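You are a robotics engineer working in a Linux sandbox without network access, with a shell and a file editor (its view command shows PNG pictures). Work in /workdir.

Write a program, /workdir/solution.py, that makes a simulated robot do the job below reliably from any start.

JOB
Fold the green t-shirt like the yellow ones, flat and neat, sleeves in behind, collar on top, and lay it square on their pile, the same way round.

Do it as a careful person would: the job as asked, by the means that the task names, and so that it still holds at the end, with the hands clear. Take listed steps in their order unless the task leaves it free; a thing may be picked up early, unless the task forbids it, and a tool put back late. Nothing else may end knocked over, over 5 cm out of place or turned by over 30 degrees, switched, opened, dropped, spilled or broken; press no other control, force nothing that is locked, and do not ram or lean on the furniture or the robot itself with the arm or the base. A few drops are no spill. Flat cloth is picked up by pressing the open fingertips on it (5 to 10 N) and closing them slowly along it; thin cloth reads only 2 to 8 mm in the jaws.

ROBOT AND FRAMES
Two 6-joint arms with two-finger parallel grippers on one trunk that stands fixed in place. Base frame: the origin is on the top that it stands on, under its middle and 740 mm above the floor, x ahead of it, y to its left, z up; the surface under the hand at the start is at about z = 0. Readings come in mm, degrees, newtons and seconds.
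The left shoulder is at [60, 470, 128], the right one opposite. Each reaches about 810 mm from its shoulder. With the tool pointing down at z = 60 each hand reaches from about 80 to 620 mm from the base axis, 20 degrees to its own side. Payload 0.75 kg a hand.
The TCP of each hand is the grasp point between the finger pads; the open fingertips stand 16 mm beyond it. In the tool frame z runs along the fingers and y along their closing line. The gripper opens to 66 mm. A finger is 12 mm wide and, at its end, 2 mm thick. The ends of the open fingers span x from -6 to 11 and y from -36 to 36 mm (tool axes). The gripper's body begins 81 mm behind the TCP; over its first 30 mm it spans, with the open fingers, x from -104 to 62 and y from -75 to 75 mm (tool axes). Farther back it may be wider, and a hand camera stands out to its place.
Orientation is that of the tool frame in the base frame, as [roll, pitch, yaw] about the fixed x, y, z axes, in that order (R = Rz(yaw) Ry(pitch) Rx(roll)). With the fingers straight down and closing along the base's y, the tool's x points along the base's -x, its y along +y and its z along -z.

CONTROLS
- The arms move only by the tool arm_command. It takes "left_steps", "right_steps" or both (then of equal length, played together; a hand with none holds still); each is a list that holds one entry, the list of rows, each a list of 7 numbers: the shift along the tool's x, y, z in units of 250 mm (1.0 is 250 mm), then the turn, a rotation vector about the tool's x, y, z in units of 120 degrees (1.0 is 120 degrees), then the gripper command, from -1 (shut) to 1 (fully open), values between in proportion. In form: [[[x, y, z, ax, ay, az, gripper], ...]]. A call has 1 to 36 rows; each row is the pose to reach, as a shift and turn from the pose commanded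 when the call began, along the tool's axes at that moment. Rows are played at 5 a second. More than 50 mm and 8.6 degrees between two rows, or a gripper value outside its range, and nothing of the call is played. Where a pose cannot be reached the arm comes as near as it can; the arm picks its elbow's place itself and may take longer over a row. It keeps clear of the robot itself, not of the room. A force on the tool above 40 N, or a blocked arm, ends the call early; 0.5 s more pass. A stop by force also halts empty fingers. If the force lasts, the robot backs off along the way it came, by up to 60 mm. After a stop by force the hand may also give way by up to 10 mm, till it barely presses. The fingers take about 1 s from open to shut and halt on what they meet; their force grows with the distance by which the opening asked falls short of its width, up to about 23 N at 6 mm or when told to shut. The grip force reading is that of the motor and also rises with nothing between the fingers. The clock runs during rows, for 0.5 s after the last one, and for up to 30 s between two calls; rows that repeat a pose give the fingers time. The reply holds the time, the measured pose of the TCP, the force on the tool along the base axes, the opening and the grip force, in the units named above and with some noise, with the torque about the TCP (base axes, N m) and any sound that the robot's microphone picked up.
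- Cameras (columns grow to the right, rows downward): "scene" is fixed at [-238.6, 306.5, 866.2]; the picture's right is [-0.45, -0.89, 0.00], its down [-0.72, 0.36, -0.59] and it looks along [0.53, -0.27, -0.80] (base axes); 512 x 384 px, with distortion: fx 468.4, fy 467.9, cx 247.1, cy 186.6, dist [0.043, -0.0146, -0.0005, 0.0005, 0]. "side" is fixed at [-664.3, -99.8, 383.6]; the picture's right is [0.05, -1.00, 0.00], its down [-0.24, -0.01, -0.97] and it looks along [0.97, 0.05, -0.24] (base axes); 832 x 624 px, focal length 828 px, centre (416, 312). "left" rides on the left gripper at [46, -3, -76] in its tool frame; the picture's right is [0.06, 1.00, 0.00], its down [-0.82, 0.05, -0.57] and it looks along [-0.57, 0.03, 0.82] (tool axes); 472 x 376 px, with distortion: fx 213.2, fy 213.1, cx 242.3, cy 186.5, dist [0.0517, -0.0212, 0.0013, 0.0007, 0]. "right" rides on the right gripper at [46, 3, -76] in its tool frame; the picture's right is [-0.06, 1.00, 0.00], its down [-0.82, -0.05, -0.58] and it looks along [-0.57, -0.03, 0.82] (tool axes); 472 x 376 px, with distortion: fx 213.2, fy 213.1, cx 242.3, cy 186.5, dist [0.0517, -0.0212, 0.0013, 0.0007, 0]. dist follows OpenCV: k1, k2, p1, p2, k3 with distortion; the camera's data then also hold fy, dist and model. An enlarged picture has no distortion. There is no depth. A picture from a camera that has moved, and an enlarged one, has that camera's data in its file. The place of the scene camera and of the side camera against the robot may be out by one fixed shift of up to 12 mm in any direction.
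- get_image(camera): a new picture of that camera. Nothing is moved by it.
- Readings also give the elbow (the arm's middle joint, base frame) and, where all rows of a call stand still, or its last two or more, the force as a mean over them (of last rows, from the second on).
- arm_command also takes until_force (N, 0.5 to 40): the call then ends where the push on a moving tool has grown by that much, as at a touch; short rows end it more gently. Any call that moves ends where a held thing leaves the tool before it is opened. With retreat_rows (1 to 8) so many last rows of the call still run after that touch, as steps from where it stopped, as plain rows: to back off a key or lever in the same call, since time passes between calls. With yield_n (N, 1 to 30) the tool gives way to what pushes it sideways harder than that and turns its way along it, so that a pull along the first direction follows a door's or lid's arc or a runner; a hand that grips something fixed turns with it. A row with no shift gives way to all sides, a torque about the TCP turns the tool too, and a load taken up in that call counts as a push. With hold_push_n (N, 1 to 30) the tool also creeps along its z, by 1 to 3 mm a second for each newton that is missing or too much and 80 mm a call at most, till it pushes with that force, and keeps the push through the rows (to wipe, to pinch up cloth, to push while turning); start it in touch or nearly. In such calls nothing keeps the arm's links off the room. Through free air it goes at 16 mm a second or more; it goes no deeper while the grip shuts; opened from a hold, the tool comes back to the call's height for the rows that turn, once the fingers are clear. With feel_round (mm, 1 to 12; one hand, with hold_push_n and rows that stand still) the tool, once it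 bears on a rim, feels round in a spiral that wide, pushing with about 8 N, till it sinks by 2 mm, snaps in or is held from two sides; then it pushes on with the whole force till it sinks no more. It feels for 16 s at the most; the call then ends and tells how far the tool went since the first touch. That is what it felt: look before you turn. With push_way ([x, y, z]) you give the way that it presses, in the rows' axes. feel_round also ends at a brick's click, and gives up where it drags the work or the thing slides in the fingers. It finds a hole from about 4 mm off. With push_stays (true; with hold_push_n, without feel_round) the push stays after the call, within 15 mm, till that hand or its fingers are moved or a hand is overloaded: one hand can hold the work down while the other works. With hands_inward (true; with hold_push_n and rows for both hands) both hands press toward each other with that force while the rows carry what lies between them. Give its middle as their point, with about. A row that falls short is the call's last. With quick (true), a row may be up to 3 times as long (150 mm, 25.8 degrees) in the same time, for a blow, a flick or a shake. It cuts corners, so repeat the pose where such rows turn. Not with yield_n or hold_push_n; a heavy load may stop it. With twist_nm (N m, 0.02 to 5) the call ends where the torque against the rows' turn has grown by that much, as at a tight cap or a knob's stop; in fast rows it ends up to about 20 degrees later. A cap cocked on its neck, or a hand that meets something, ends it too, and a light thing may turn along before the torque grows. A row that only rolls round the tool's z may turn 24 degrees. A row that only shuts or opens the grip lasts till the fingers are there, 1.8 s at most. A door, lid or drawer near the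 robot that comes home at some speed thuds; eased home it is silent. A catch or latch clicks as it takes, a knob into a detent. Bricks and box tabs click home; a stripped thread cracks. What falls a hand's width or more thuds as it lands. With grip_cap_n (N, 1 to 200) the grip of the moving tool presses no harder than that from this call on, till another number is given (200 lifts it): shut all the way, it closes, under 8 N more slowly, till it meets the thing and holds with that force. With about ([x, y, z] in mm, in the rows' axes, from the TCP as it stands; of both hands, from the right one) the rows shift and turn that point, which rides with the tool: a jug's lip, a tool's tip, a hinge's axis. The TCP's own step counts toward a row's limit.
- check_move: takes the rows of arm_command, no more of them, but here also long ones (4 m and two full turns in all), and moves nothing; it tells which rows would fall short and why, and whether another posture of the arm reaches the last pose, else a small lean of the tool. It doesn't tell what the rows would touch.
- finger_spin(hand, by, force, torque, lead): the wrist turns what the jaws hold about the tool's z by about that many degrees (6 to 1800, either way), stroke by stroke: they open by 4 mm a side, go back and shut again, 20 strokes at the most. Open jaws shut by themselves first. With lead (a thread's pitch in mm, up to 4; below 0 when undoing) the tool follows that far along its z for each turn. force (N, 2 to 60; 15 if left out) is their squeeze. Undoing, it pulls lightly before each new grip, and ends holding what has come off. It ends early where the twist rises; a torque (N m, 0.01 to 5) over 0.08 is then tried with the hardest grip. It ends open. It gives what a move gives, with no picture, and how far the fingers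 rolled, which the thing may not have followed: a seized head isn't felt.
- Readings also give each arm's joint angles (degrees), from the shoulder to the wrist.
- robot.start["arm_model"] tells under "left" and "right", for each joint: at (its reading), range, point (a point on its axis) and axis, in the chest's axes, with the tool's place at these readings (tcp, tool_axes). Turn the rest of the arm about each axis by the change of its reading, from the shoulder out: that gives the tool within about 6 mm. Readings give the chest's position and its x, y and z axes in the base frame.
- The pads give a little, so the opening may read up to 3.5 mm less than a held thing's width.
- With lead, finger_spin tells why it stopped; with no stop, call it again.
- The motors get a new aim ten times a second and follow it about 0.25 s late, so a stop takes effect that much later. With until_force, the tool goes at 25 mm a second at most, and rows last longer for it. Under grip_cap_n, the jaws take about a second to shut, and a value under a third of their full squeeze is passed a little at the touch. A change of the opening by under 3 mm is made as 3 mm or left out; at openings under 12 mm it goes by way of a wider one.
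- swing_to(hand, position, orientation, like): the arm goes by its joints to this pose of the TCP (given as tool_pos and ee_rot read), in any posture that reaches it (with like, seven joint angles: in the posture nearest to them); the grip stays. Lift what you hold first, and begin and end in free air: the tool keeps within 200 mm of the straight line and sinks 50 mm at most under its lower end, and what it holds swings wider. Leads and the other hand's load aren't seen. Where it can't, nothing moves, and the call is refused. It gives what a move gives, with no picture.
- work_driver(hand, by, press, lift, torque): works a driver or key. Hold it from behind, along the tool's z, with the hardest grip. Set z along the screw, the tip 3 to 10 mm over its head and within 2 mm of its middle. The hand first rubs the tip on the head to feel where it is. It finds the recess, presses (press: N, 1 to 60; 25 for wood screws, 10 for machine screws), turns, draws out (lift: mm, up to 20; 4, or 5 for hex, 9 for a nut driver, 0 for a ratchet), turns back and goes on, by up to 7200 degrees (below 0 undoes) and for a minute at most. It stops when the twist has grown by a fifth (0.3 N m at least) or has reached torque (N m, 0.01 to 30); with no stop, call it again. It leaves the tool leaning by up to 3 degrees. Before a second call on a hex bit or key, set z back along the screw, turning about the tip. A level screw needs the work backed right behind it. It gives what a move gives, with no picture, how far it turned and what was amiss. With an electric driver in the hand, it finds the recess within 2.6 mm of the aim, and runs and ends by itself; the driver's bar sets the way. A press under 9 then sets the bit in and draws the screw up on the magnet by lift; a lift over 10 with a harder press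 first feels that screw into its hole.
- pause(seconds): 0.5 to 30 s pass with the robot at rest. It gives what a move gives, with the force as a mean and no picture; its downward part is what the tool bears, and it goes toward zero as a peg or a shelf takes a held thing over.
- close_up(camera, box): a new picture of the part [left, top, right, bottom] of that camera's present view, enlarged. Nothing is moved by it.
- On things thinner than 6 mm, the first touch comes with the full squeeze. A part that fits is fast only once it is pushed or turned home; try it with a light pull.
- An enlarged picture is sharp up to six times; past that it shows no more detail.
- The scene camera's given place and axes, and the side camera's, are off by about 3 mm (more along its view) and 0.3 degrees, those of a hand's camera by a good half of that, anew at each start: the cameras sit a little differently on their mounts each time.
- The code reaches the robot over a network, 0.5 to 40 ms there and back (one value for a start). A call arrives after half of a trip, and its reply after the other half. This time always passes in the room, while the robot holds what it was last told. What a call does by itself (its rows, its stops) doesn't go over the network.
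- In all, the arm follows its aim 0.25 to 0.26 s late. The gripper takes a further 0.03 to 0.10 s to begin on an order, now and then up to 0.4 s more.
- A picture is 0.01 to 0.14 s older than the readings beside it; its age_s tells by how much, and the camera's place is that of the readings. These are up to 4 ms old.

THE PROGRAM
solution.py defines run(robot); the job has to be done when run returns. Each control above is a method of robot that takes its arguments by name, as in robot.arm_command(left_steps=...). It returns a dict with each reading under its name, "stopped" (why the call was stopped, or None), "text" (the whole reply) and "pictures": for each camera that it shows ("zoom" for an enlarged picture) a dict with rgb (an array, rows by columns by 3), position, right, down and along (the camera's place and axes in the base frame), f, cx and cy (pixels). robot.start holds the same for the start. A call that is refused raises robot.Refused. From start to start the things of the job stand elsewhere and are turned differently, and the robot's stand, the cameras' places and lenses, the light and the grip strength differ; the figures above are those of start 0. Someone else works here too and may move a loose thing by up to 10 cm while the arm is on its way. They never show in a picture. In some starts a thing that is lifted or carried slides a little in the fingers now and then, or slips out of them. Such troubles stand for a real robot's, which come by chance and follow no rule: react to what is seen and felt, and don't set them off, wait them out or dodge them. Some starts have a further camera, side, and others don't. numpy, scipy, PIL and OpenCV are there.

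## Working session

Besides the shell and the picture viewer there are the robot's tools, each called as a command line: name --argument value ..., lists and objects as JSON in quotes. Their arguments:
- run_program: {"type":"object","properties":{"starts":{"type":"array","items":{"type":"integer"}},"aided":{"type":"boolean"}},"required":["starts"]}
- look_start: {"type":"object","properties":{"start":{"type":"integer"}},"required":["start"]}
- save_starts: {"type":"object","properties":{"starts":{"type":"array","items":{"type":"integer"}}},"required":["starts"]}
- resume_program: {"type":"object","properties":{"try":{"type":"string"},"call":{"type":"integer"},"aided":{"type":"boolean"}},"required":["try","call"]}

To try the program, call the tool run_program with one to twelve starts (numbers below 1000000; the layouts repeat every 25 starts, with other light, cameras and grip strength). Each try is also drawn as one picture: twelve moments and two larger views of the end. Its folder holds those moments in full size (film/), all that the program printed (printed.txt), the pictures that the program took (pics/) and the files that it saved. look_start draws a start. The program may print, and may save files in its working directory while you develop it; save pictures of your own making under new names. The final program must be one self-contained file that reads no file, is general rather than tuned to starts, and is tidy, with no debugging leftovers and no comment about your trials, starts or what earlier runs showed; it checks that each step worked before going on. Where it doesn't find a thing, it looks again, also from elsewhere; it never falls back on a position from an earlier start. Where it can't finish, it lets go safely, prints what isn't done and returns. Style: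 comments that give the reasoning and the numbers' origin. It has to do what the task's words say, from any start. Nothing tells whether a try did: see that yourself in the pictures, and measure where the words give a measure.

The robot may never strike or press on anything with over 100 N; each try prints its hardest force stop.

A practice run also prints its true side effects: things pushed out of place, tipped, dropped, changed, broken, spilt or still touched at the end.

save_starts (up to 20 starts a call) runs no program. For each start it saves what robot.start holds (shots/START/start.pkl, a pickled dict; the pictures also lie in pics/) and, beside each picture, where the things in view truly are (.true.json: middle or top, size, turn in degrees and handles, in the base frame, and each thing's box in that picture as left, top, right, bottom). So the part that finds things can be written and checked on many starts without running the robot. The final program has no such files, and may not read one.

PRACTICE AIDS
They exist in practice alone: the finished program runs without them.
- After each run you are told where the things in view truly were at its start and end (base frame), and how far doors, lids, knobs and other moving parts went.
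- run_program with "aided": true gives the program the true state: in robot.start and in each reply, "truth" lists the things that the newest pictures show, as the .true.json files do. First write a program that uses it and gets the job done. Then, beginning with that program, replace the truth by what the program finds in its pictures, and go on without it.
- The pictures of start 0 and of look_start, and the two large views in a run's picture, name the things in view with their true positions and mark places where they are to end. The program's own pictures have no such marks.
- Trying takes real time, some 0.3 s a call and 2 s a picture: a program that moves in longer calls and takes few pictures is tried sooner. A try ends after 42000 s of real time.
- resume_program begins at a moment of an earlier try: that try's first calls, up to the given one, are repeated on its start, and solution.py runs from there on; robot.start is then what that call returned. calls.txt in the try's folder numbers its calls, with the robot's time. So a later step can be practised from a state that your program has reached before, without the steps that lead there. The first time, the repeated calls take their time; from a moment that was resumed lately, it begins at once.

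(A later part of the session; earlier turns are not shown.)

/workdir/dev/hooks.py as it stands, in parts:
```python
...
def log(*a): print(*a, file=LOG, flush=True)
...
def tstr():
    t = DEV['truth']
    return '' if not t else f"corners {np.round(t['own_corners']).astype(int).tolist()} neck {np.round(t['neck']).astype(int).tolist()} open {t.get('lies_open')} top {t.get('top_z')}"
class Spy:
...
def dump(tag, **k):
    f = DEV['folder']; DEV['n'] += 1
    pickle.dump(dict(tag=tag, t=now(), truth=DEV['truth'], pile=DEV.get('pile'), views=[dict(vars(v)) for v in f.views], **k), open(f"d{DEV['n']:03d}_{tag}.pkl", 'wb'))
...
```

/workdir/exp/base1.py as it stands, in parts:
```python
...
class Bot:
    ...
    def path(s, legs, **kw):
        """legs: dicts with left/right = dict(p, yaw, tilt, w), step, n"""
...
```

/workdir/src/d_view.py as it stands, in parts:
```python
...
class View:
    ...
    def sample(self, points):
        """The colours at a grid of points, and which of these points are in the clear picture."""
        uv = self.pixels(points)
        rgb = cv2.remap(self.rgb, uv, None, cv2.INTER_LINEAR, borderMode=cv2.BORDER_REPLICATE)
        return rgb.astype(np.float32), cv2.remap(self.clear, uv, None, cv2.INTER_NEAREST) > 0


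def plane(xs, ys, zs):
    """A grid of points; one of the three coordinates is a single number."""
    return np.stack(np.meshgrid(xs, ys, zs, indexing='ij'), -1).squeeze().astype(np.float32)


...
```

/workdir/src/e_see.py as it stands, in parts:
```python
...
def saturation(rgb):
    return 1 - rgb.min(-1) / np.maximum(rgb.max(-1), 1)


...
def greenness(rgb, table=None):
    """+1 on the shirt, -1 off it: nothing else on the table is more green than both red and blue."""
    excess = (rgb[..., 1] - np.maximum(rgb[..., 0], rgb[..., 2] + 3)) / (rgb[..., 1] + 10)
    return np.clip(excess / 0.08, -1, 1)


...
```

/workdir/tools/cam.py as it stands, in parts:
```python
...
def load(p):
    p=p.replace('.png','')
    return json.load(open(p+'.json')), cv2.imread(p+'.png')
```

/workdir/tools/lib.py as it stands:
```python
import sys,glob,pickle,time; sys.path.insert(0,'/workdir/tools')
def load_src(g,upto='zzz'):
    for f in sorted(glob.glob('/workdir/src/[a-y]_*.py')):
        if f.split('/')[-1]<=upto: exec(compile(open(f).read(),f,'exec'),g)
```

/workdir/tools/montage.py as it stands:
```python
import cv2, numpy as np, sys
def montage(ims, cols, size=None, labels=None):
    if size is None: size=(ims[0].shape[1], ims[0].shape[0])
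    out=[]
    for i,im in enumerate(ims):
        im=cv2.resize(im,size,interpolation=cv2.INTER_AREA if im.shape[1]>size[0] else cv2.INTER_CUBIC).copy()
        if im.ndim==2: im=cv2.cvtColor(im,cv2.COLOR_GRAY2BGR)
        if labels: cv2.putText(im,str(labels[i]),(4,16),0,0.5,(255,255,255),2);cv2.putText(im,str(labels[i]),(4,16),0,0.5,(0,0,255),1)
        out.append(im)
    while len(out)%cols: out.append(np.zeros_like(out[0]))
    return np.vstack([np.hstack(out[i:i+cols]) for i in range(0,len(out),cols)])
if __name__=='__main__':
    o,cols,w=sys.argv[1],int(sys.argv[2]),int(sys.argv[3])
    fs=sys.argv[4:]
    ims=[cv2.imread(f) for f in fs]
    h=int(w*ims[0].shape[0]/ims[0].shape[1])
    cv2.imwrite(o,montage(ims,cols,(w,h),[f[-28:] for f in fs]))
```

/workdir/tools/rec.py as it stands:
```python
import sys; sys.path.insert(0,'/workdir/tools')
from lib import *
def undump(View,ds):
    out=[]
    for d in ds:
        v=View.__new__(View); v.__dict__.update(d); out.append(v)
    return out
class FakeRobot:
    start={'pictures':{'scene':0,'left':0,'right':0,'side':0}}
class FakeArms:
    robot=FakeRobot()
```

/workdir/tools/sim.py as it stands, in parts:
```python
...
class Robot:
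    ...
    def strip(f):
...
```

View /workdir/view/sheet.jpg

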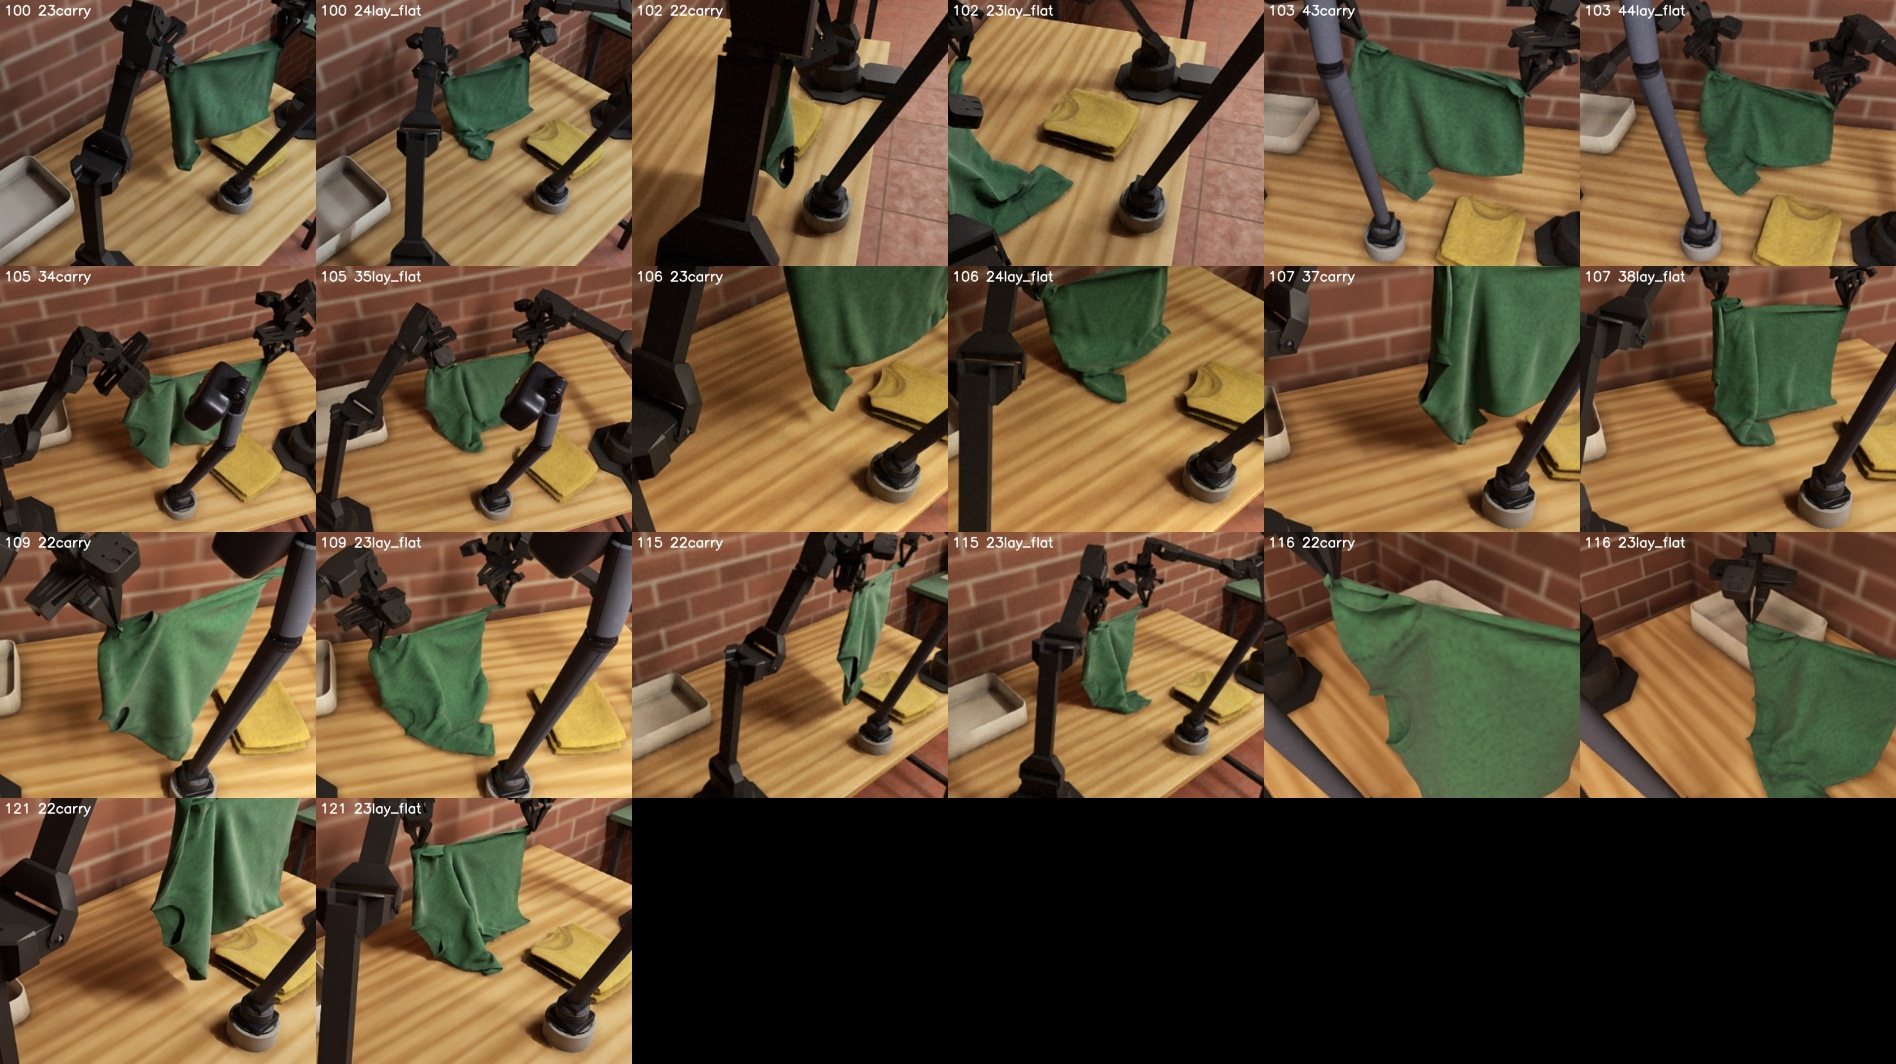

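```bash
cd /workdir; cat > tools/top.py <<'EOF'
"""top.py out cols files...: fused top views of dumps, with the true corners."""
import sys; sys.path.insert(0,'/workdir/tools')
from rec import *
load_src(globals())
from montage import montage
def ortho(views,xs,ys,z=4,power=3):
    grid=plane(xs,ys,z); tot=0; W=1e-30
    for v in views:
        rgb,seen=v.sample(grid); b=rgb.max(-1); robot=(b<30)|((b<110)&(saturation(rgb)<.3))|(rgb[...,2]>rgb[...,1]); seen&=~(robot&(greenness(rgb)<.5))
        ray=grid-np.float32(v.pos); f2=(ray*ray).sum(-1); w=seen*np.float64(v.focal[0]**2*ray[...,2]**4/f2**3)**power; tot=tot+w[...,None]*rgb; W=W+w
    return np.uint8(np.clip(tot/W[...,None]*1.25,0,255))
def draw(f,res=1.3,box=(20,700,-400,420)):
    d=pickle.load(open(f,'rb')); views=undump(View,d['views']); xs,ys=np.arange(box[1],box[0],-res),np.arange(box[3],box[2],-res)
    im=ortho(views,xs,ys)[...,::-1].copy(); px=lambda p:tuple(np.int32([(box[3]-p[1])/res,(box[1]-p[0])/res]).tolist())
    t=d['truth']
    if t:
        for i,c in enumerate(t['own_corners']+[t['neck']]): cv2.circle(im,px(c),3,(0,0,255),-1); cv2.putText(im,'0123n'[i],px(np.add(c[:2],(0,-6))),0,.6,(255,255,255),2)
    cv2.putText(im,f.split('start')[-1][:-4],(5,22),0,.7,(255,255,255),2); return im
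if __name__=='__main__':
    ims=[draw(f) for f in sys.argv[3:]]; c=int(sys.argv[2]); w=min(1900//c,900); cv2.imwrite(sys.argv[1],montage(ims,c,(w,w*ims[0].shape[0]//ims[0].shape[1])))
EOF
python3 tools/top.py view/sheet.jpg 3 $(for s in 100 102 105 106 107 109 115 116 121; do ls runs/009_start$s/d*_inspect_flat.pkl | head -1; done)
```

```text
(no output)
```

View /workdir/view/sheet.jpg

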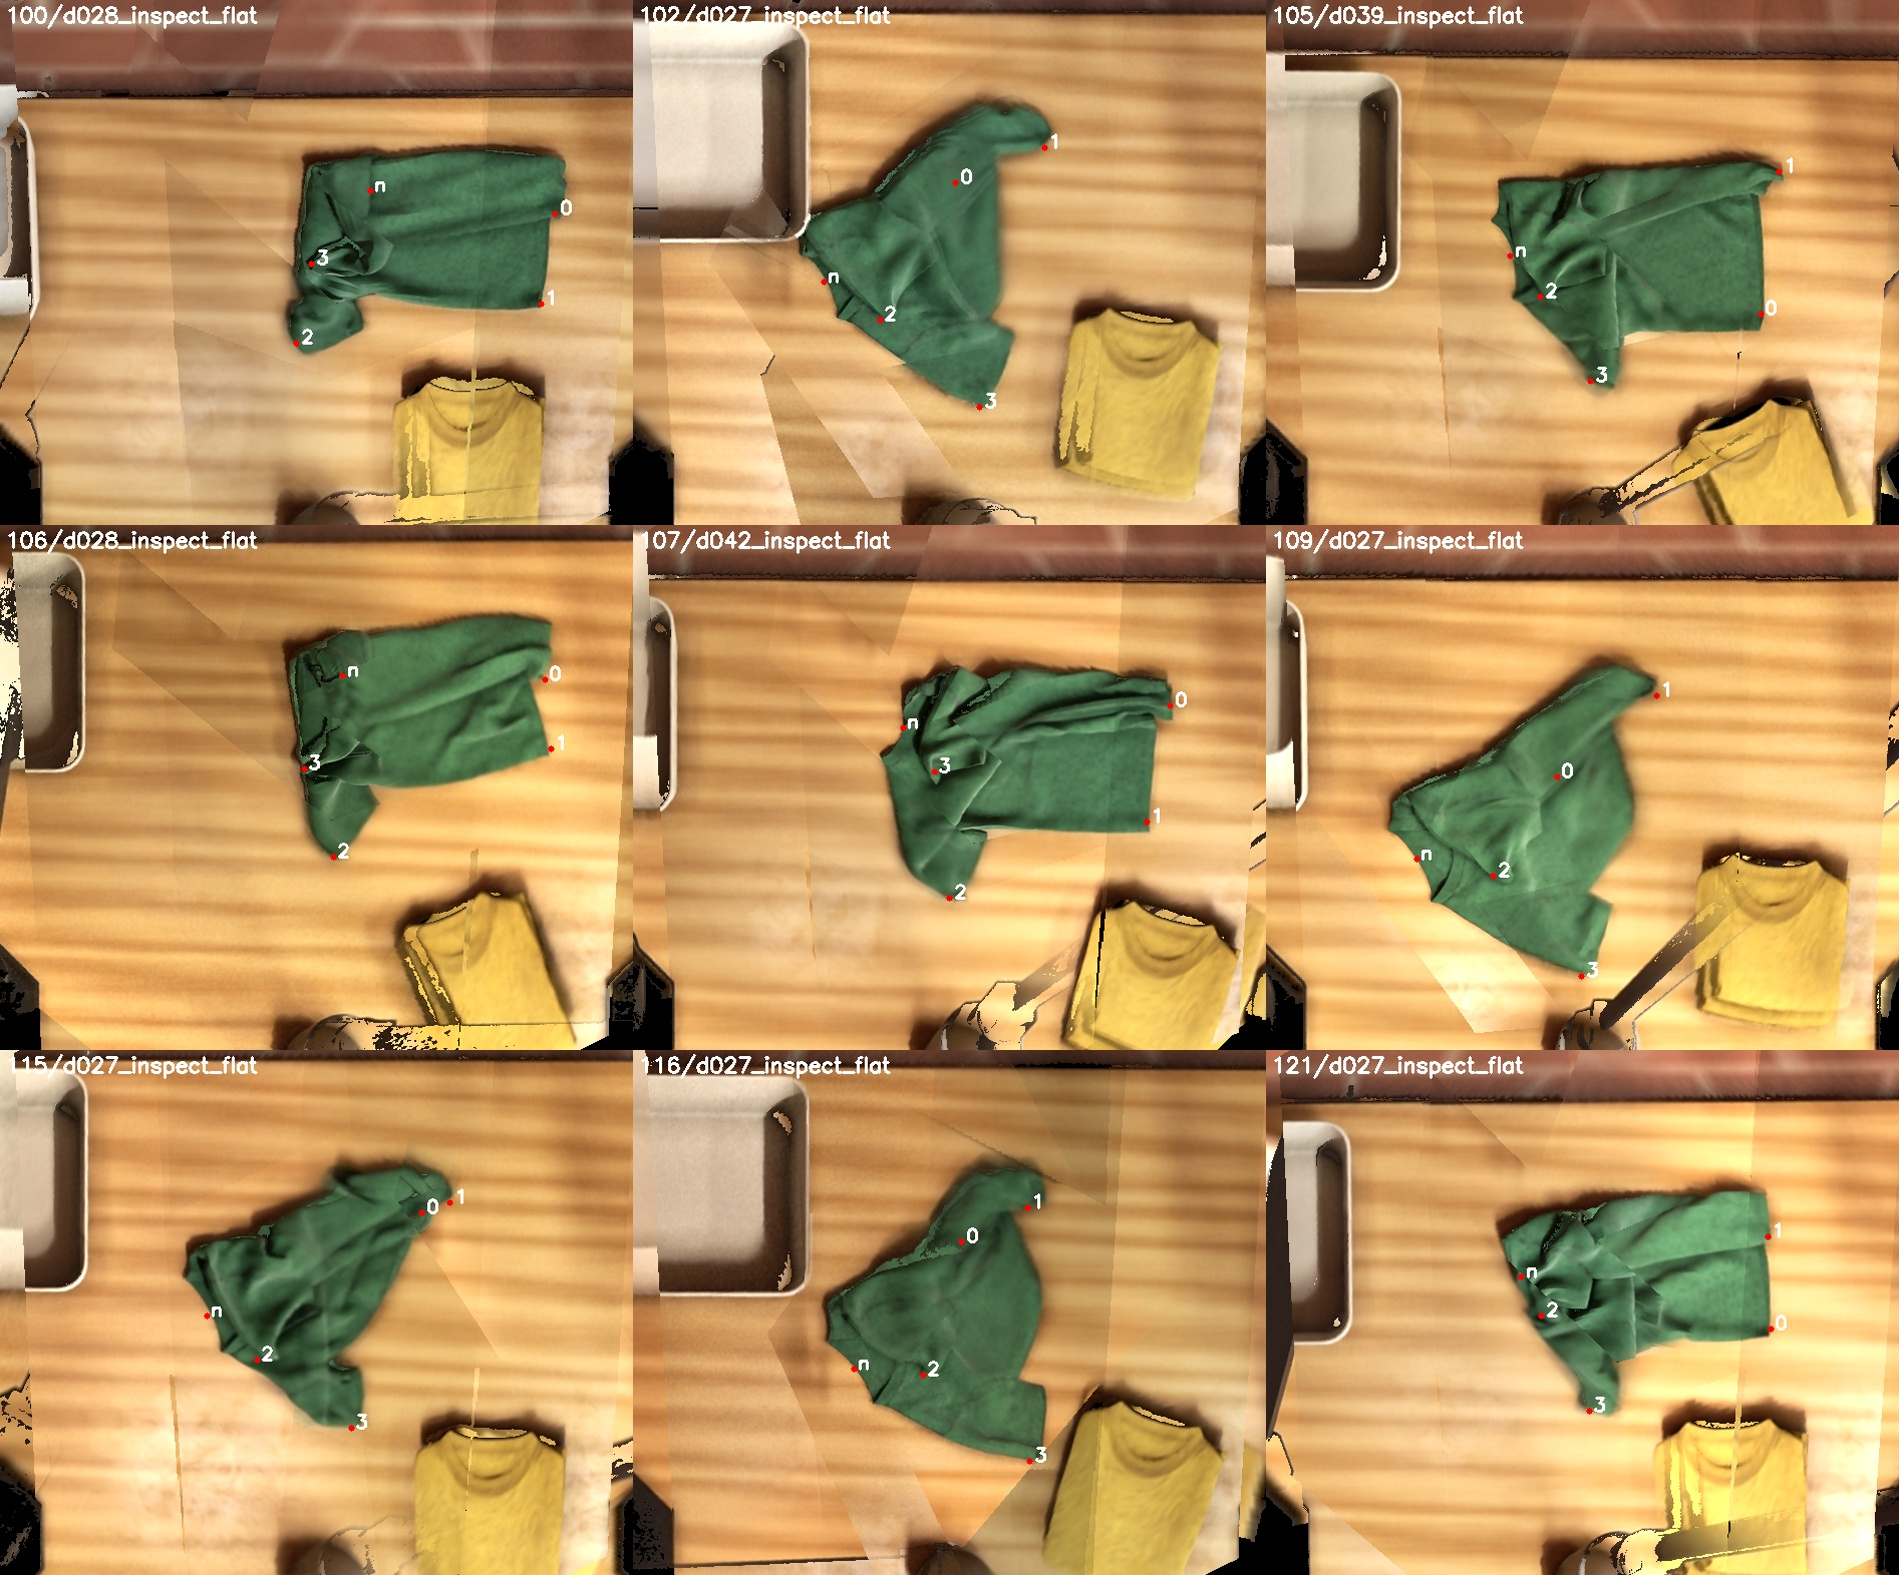

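```bash
cd /workdir; sed -i 's/def draw(f,res=1.3,box=(20,700,-400,420))/def draw(f,res=1.3,box=eval(os.environ.get("BOX","(20,700,-400,420)")))/; s/^from rec import \*/from rec import *\nimport os/' tools/top.py; BOX="(-20,660,-330,500)" python3 tools/top.py view/sheet.jpg 4 $(ls runs/009_start1*/d*_classify.pkl)
```

```text
(no output)
```

View /workdir/view/sheet.jpg

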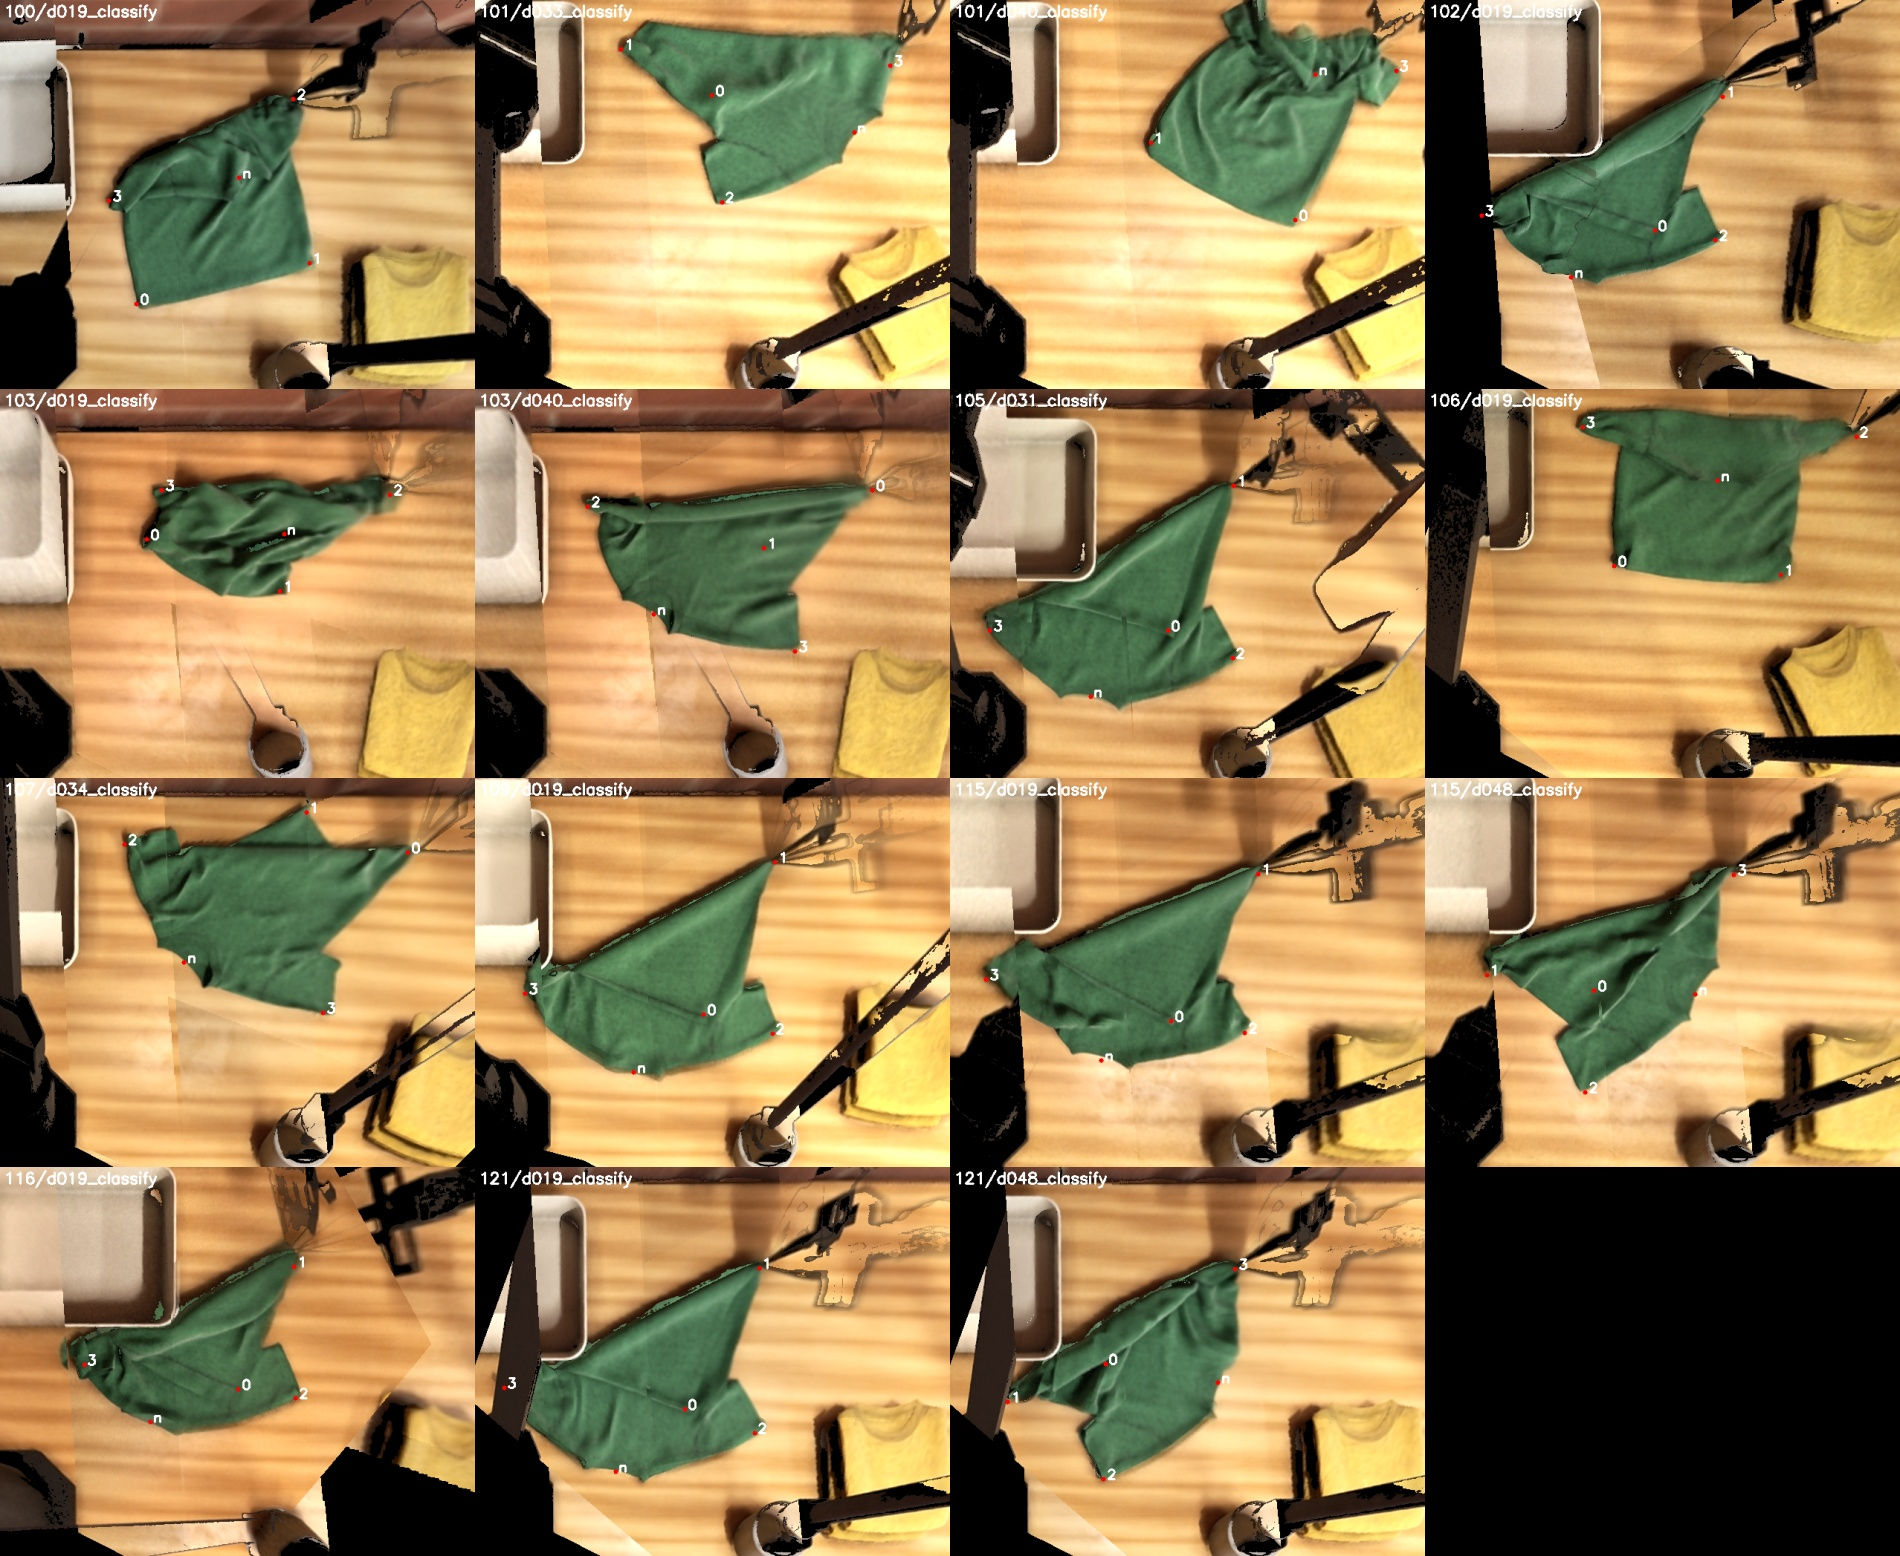

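```bash
cd /workdir; cat > tools/nips.py <<'EOF'
import sys,glob,re
run=sys.argv[1]
for d in sorted(glob.glob(f'/workdir/runs/{run}_start*')):
    L=open(d+'/log.txt').read().split('\n'); out=[]; stage=''
    for i,l in enumerate(L):
        if '> nip' in l:
            calls=[]
            for m in L[i+1:i+9]:
                if m.strip().startswith('#'): calls.append(m)
                elif 'SNAP' in m or '> ' in m: break
            if len(calls)<4: continue
            t=[float(re.search(r't=([\d.]+)',c).group(1)) for c in calls]
            g=lambda c:re.findall(r'([lr]) \[([^\]]*)\] w ([\d.]+) g ([\d.]+) Fz (-?\d+)',c)
            for a,b,c in zip(g(calls[-3]),g(calls[-2]),g(calls[-1])):
                out.append(f"{b[0]}{'*' if t[-2]-t[-3]>3.5 else ''}F{a[4]}:{b[2]}/{float(b[3]):.0f}>{c[2]}/{float(c[3]):.0f}")
    print(d[-3:],L[0][8:11],' '.join(out))
EOF
python3 tools/nips.py 009; for s in 101 107 105 104 106 116; do echo "== $s"; grep -B9 -m1 SETBACK runs/009_start$s/log.txt | grep -v poses_for | cut -c1-200; done
```

```text
100 40  lF6:8.0/29>7.8/28 lF3:3.6/34>3.6/33 rF14:4.8/33>4.8/33 l*F4:3.2/33>3.2/33 r*F11:4.0/13>3.6/12 l*F7:3.6/34>3.6/33 r*F5:3.2/12>3.0/12 l*F2:5.0/7>4.8/6 lF6:4.6/33>4.6/34 lF9:3.2/33>3.2/33
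101 28  lF6:8.3/32>8.3/32 l*F10:5.6/5>4.9/4 lF6:12.7/32>12.5/31 l*F11:5.7/6>2.4/32 r*F14:3.2/6>2.7/4 lF9:3.1/32>3.1/32
102 34  lF5:8.3/21>8.3/21 lF5:3.4/21>3.4/21 rF12:2.2/18>2.2/18 lF5:3.2/22>3.0/21 l*F12:3.4/21>3.2/21 r*F3:5.3/3>3.5/21 l*F2:8.3/9>7.8/8 l*F8:6.1/3>3.7/21
103 40  lF5:10.8/33>10.6/33 lF12:4.4/33>4.2/33 r*F15:3.2/9>3.2/9 l*F12:5.2/8>4.8/6 l*F10:4.0/12>3.8/12 rF9:3.6/34>3.6/33 lF14:4.0/33>3.8/33
104 28  lF6:8.7/23>8.7/24 lF11:4.2/23>3.8/23 lF12:3.4/23>3.4/23 l*F11:4.6/4>3.0/23 r*F15:3.0/11>2.7/11 lF4:5.7/23>5.7/23 l*F13:6.8/8>6.1/6 r*F3:6.1/4>6.1/3
105 34  lF5:8.4/27>8.4/26 lF9:12.6/26>12.2/25 lF4:3.4/26>3.1/26 r*F5:6.3/5>2.7/25 lF3:3.4/25>3.4/26
106 40  lF6:7.8/16>7.7/15 lF4:3.9/28>3.8/28 rF3:3.5/28>3.4/28 l*F12:3.6/28>3.5/28 r*F2:3.8/9>3.6/8 l*F10:2.9/28>2.9/28 r*F6:2.9/14>2.9/13 lF3:4.6/28>4.6/28 lF8:4.5/28>4.3/28 l*F7:7.8/4>3.6/25 l*F2:1.5/2>0.7/0
107 28  lF6:8.2/30>8.0/30 l*F4:4.5/9>4.3/9 lF4:8.2/33>8.0/33 l*F4:4.2/6>4.2/5 r*F13:3.0/9>2.9/8 lF6:2.9/33>2.9/33
109 34  lF5:8.2/33>8.2/32 lF18:2.7/24>2.7/25 r*F15:3.9/5>3.5/4 l*F14:5.5/4>3.1/33 l*F16:3.1/32>3.1/32 r*F15:5.9/5>2.7/33 l*F7:3.1/33>3.1/33 r*F11:5.9/4>3.5/33 l*F13:4.3/4>2.7/33 r*F9:6.2/5>2.3/33
115 40  lF7:7.7/26>7.7/26 l*F16:4.1/9>4.1/9 r*F16:4.3/8>4.1/7 l*F17:4.3/10>4.1/9 l*F18:7.2/11>6.7/10 lF17:6.5/18>6.2/18 rF15:3.4/29>3.1/30 lF28:3.6/29>3.6/29
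116 28  lF5:8.1/32>8.1/32 lF4:4.1/32>4.1/32 rF3:2.6/32>2.6/32 l*F5:4.4/6>4.4/6 lF12:3.0/32>3.0/33 rF12:6.3/32>5.9/32 l*F4:3.7/9>3.7/9 r*F13:4.1/6>3.7/4 lF4:5.9/32>5.9/32 lF1:0.0/25>0.0/25 lF2:0.0/23>0.0/23 lF2:0.0/22>0.0/22
121 34  lF6:7.6/24>7.5/25 lF14:3.2/33>3.1/33 r*F12:2.8/9>2.5/8 l*F15:4.6/4>3.1/33 l*F16:6.9/9>6.4/9 lF9:3.4/33>3.4/33 rF15:3.4/32>3.4/33 l*F26:6.2/5>3.1/33
== 101
  > trail () t=82 real=1846
    #67 t=86.7 rows 21 real 167 l [327.  -6. 551.] w 4.9 g 4.4 Fz -11 
    SNAP 11 trail corners [[347, 80, 224], [300, -27, 58], [315, 39, 70], [345, -25, 547]] neck [390, -38, 295] open 0.11 top 561.0
    > hang () t=87 real=2020
    < hang 480.9
    #71 t=90.8 rows 17 real 148 l [212. 206. 334.] w 4.9 g 4.3 Fz 6 
    SNAP 12 trail corners [[182, 223, 2], [286, -9, 2], [294, 74, 1], [221, 206, 309]] neck [276, 204, 91] open 0.23 top 327.0
  < trail (480.9,[330.   5.],120)
  > pinch ({right:fn}) t=91 real=2182
    SETBACK a corner of the shirt is not where it should be
== 107
    #75 t=92.5 rows 10 real 129 r [347.  66. 146.] w 65.9 g 0.0 Fz -2 
    > survey () t=92 real=2172
      #77 t=95.5 rows 11 real 118 r [ 386. -289.  334.] w 65.9 g 0.0 Fz -4 
      #80 t=96.9 rows 4 real 43 r [ 384. -238.  361.] w 65.9 g 0.1 Fz 7 
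    < survey area 34325
    SETBACK a corner of the shirt is not where it should be
== 105
    #77 t=83.8 rows 8 real 7 l [289. 106. 147.] w 65.9 g 0.0 Fz -1 
    > survey () t=84 real=1443
      #79 t=86.5 rows 8 real 7 l [378. 306. 346.] w 65.9 g 0.0 Fz -6 r [ 381. -293.  354.] w 65.9 g 0.0 Fz -0 
      #83 t=87.9 rows 4 real 3 l [384. 249. 357.] w 65.9 g 0.0 Fz 7 r [ 385. -239.  364.] w 65.9 g 0.1 Fz 6 
    < survey area 28475
    SETBACK the cloth could not be pinched
== 104
    > landing ({left:[291. 395.],right:[534. -25.]},15) t=159 real=4561
    < landing {left:P([291. 395.  15.],y-70,l0),right:P([534. -25.  15.],y98,l30)}
    > carry ({left:P([-42. 203. 385.],y-70,l0),right:P([ 200. -218.  385.],y98,l1)}) t=159 real=4561
      #135 t=164.4 rows 17 real 231 l [-34. 202. 391.] w 3.0 g 23.0 Fz -6 r [ 195. -197.  391.] w 3.0 g 11.0 Fz 5 
      SNAP 27 carry corners [[-14, 163, 200], [-28, 229, 300], [137, -25, 209], [158, -131, 183]] neck [200, -204, 380] open 0.16 top 388.0
    #138 t=168.6 rows 17 real 183 l [240. 373. 101.] w 2.7 g 23.3 Fz 0 r [489. -52.  99.] w 0.0 g 0.0 Fz -2 stopped in row 15 (right hand): the held thing left the tool; the commanded pose is now the 
    SNAP 28 lay_taut corners [[123, 342, 2], [177, 428, 35], [334, 181, 3], [286, 133, 12]] neck [309, 315, 33] open 0.26 top 94.0
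    SETBACK stopped in row 15 (right hand): the held thing left the tool; the commanded pose is now the measured one
== 106
    #151 t=174.9 rows 4 real 3 l [384. 246. 354.] w 65.9 g 0.1 Fz 7 r [ 386. -255.  351.] w 65.9 g 0.1 Fz 8 
  < survey area 36519
< fold_near_side Lie([ 533. -293.],96.3)
> stack (Lie([ 533. -293.],96.3)) t=175 real=4311
  > find_pile () t=175 real=4311
    #154 t=177.5 rows 8 real 7 r [ 109. -286.  317.] w 65.9 g 0.1 Fz 3 
    #156 t=178.9 rows 4 real 4 r [ 124. -195.  316.] w 65.9 g 0.0 Fz -5 
    #159 t=181.4 rows 8 real 8 r [ 378. -310.  344.] w 65.9 g 0.0 Fz -8 
  > pinch ({left:fn,right:fn}) t=181 real=4334
    SETBACK the shoulders of the shirt are not where they should be
== 116
    #184 t=216.9 rows 7 real 9 r [ 381. -303.  346.] w 65.9 g 0.1 Fz -8 
  > pinch ({left:fn,right:fn}) t=217 real=5776
    #185 t=220.6 rows 13 real 15 l [448. 208. 150.] w 64.4 g 0.1 Fz 3 r [287.  83. 146.] w 65.9 g 0.0 Fz -1 
    > nip ({left:P([456. 226.   0.],y114,l30),right:P([362. 139.   0.],y39,l30)},6.0) t=221 real=5794
      #188 t=228.9 rows 36 real 30 l [452. 217.  87.] w 33.7 g 0.1 Fz -1 r [338. 129.  89.] w 34.8 g 0.0 Fz -2 
      SETBACK a hand fell short of its aim
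```

```bash
cd /workdir; python3 - <<'EOF'
import glob,re,subprocess
fs=[]
for d in sorted(glob.glob('runs/009_start*')):
    fs.append(sorted(glob.glob(d+'/d*_survey.pkl'))[1])
print(' '.join(fs)); subprocess.run('BOX="(80,520,-130,380)" python3 tools/top.py view/sheet.jpg 4 '+' '.join(fs),shell=True)
EOF
for s in 100 101 102 103 104 105 106 107 109 115 116 121; do echo "$s $(grep -m2 'SNAP.* trail' runs/009_start$s/log.txt | head -1 | tr -s ' '| cut -c1-120)"; done
```

```text
runs/009_start100/d008_survey.pkl runs/009_start101/d008_survey.pkl runs/009_start102/d008_survey.pkl runs/009_start103/d008_survey.pkl runs/009_start104/d008_survey.pkl runs/009_start105/d008_survey.pkl runs/009_start106/d008_survey.pkl runs/009_start107/d008_survey.pkl runs/009_start109/d008_survey.pkl runs/009_start115/d008_survey.pkl runs/009_start116/d008_survey.pkl runs/009_start121/d008_survey.pkl
100  SNAP 5 trail corners [[414, -58, 402], [371, -44, 398], [423, -12, 339], [325, -112, 239]] neck [339, -5, 311] open 0.1
101  SNAP 5 trail corners [[376, -89, 412], [403, -51, 440], [394, -20, 361], [296, -58, 229]] neck [334, -10, 324] open 0.1
102  SNAP 5 trail corners [[433, -34, 396], [395, -69, 421], [391, -5, 356], [285, -48, 228]] neck [339, 13, 321] open 0.15 
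103  SNAP 5 trail corners [[299, -86, 549], [266, -92, 518], [330, -67, 367], [334, -139, 520]] neck [260, -44, 388] open 0.
104  SNAP 5 trail corners [[401, -72, 412], [410, -36, 453], [409, 21, 380], [300, -44, 222]] neck [320, -45, 340] open 0.11
105  SNAP 5 trail corners [[411, -97, 413], [409, -53, 441], [443, -32, 388], [303, -42, 221]] neck [338, -46, 326] open 0.1
106  SNAP 5 trail corners [[353, -106, 400], [369, -45, 418], [413, -7, 372], [278, -68, 235]] neck [324, 5, 327] open 0.13 
107  SNAP 5 trail corners [[378, -114, 412], [388, -52, 423], [431, -37, 373], [300, -75, 226]] neck [329, -32, 318] open 0.
109  SNAP 5 trail corners [[322, -54, 543], [341, -74, 474], [365, 17, 402], [283, -111, 259]] neck [303, -108, 349] open 0.
115  SNAP 5 trail corners [[394, -77, 398], [373, -50, 390], [407, -32, 339], [298, -95, 231]] neck [327, 1, 316] open 0.12 
116  SNAP 5 trail corners [[423, -38, 410], [394, -67, 448], [400, -12, 372], [303, -47, 228]] neck [328, -39, 334] open 0.1
121  SNAP 5 trail corners [[461, -25, 415], [378, -51, 410], [436, 0, 364], [331, -78, 240]] neck [350, 13, 322] open 0.13 t
```

View /workdir/view/sheet.jpg

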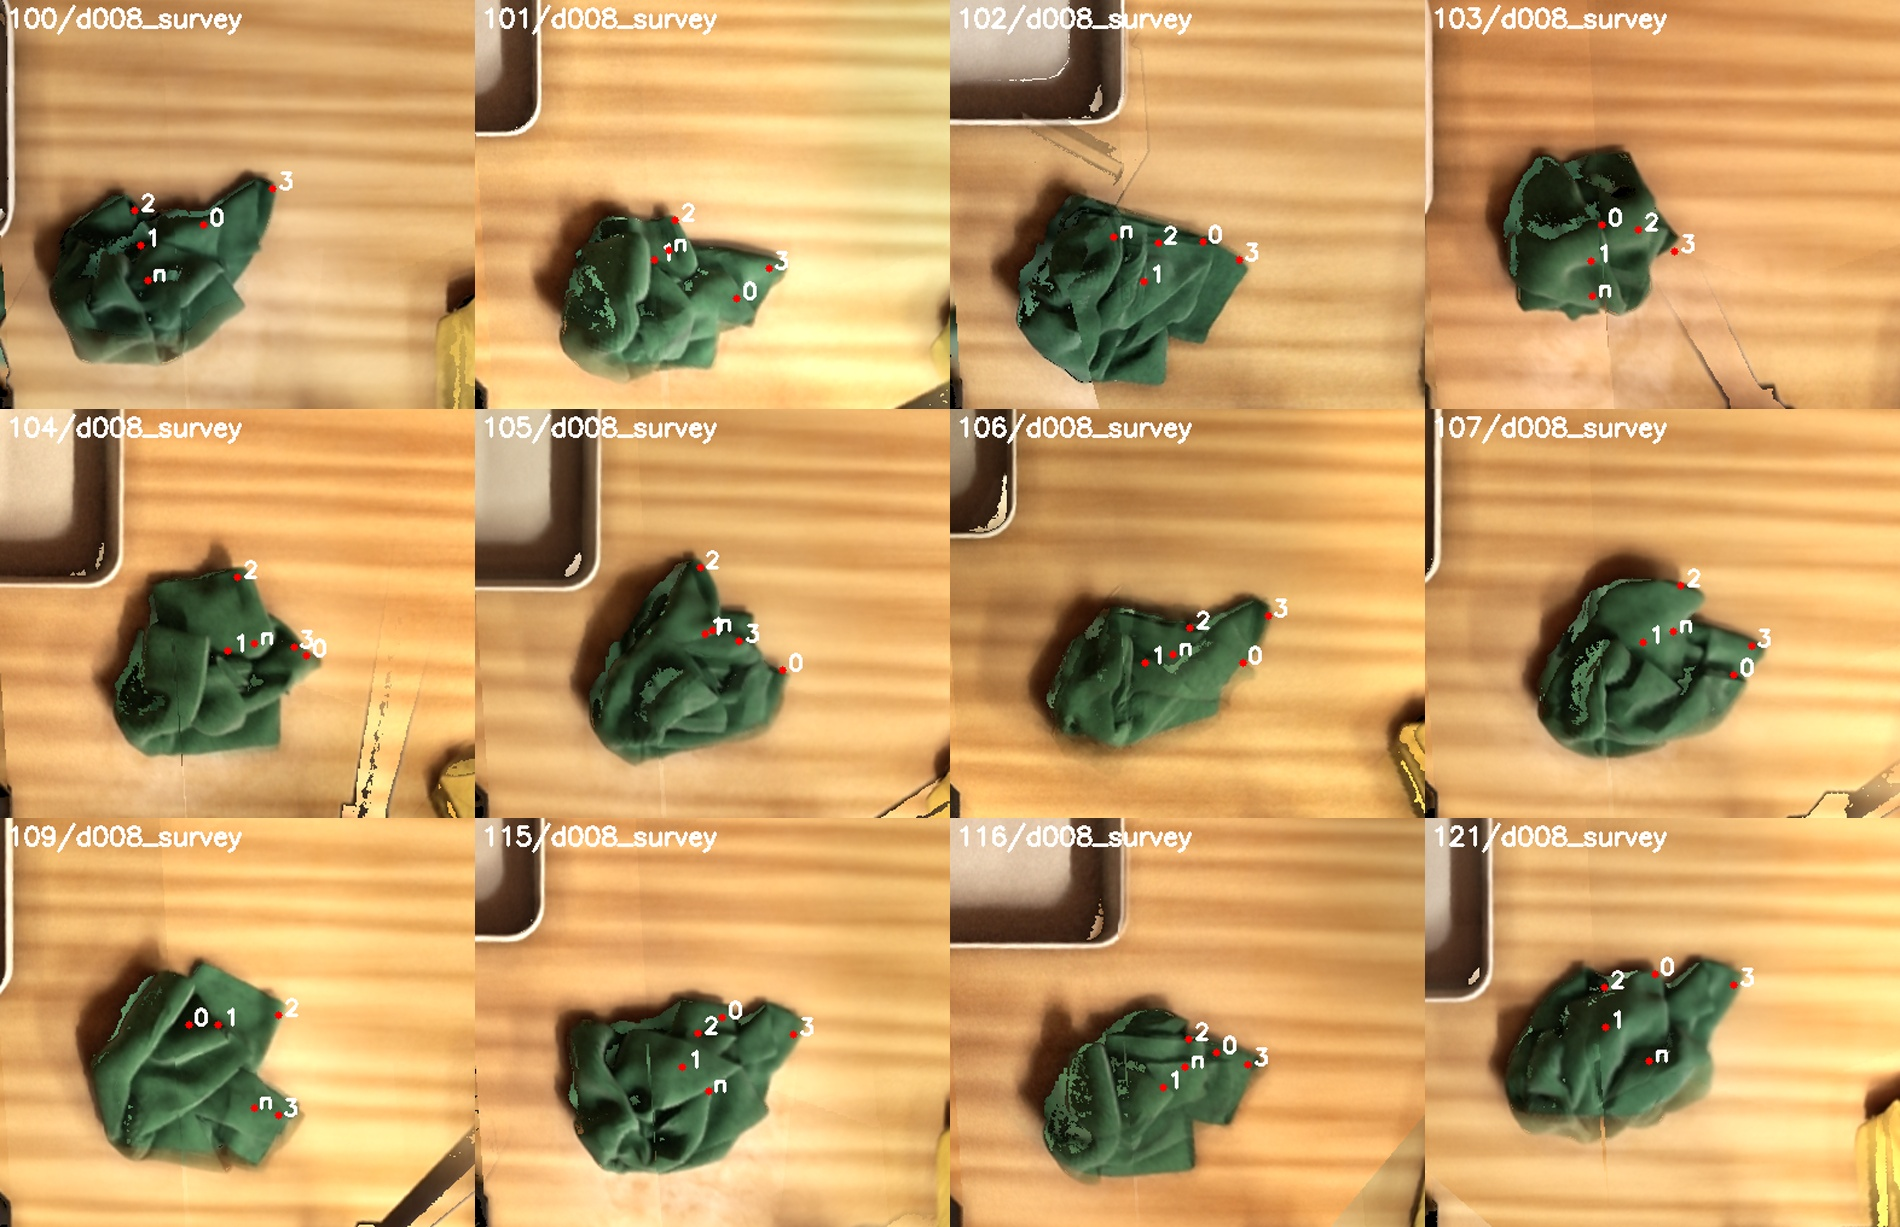

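```bash
cd /workdir; cat > /tmp/h.py <<'EOF'
import sys; sys.path.insert(0,'/workdir/tools')
from top import *
ims=[]
for d in sorted(glob.glob('runs/009_start*')):
    f=d+'/d004_pinch.pkl'; 
    D=pickle.load(open(d+'/d002_survey.pkl','rb')); c=D['truth']['centre']
    D0=pickle.load(open(d+'/d001_get_bearings.pkl','rb')); D['views']+=D0['views']; pickle.dump(D,open('/tmp/start%s.pkl'%d[-3:],'wb'))
    ims.append(draw('/tmp/start%s.pkl'%d[-3:],.7,(c[0]-165,c[0]+165,c[1]-165,c[1]+165)))
cv2.imwrite('view/sheet.jpg',montage(ims,4,(470,470)))
EOF
python3 /tmp/h.py
```

```text
(no output)
```

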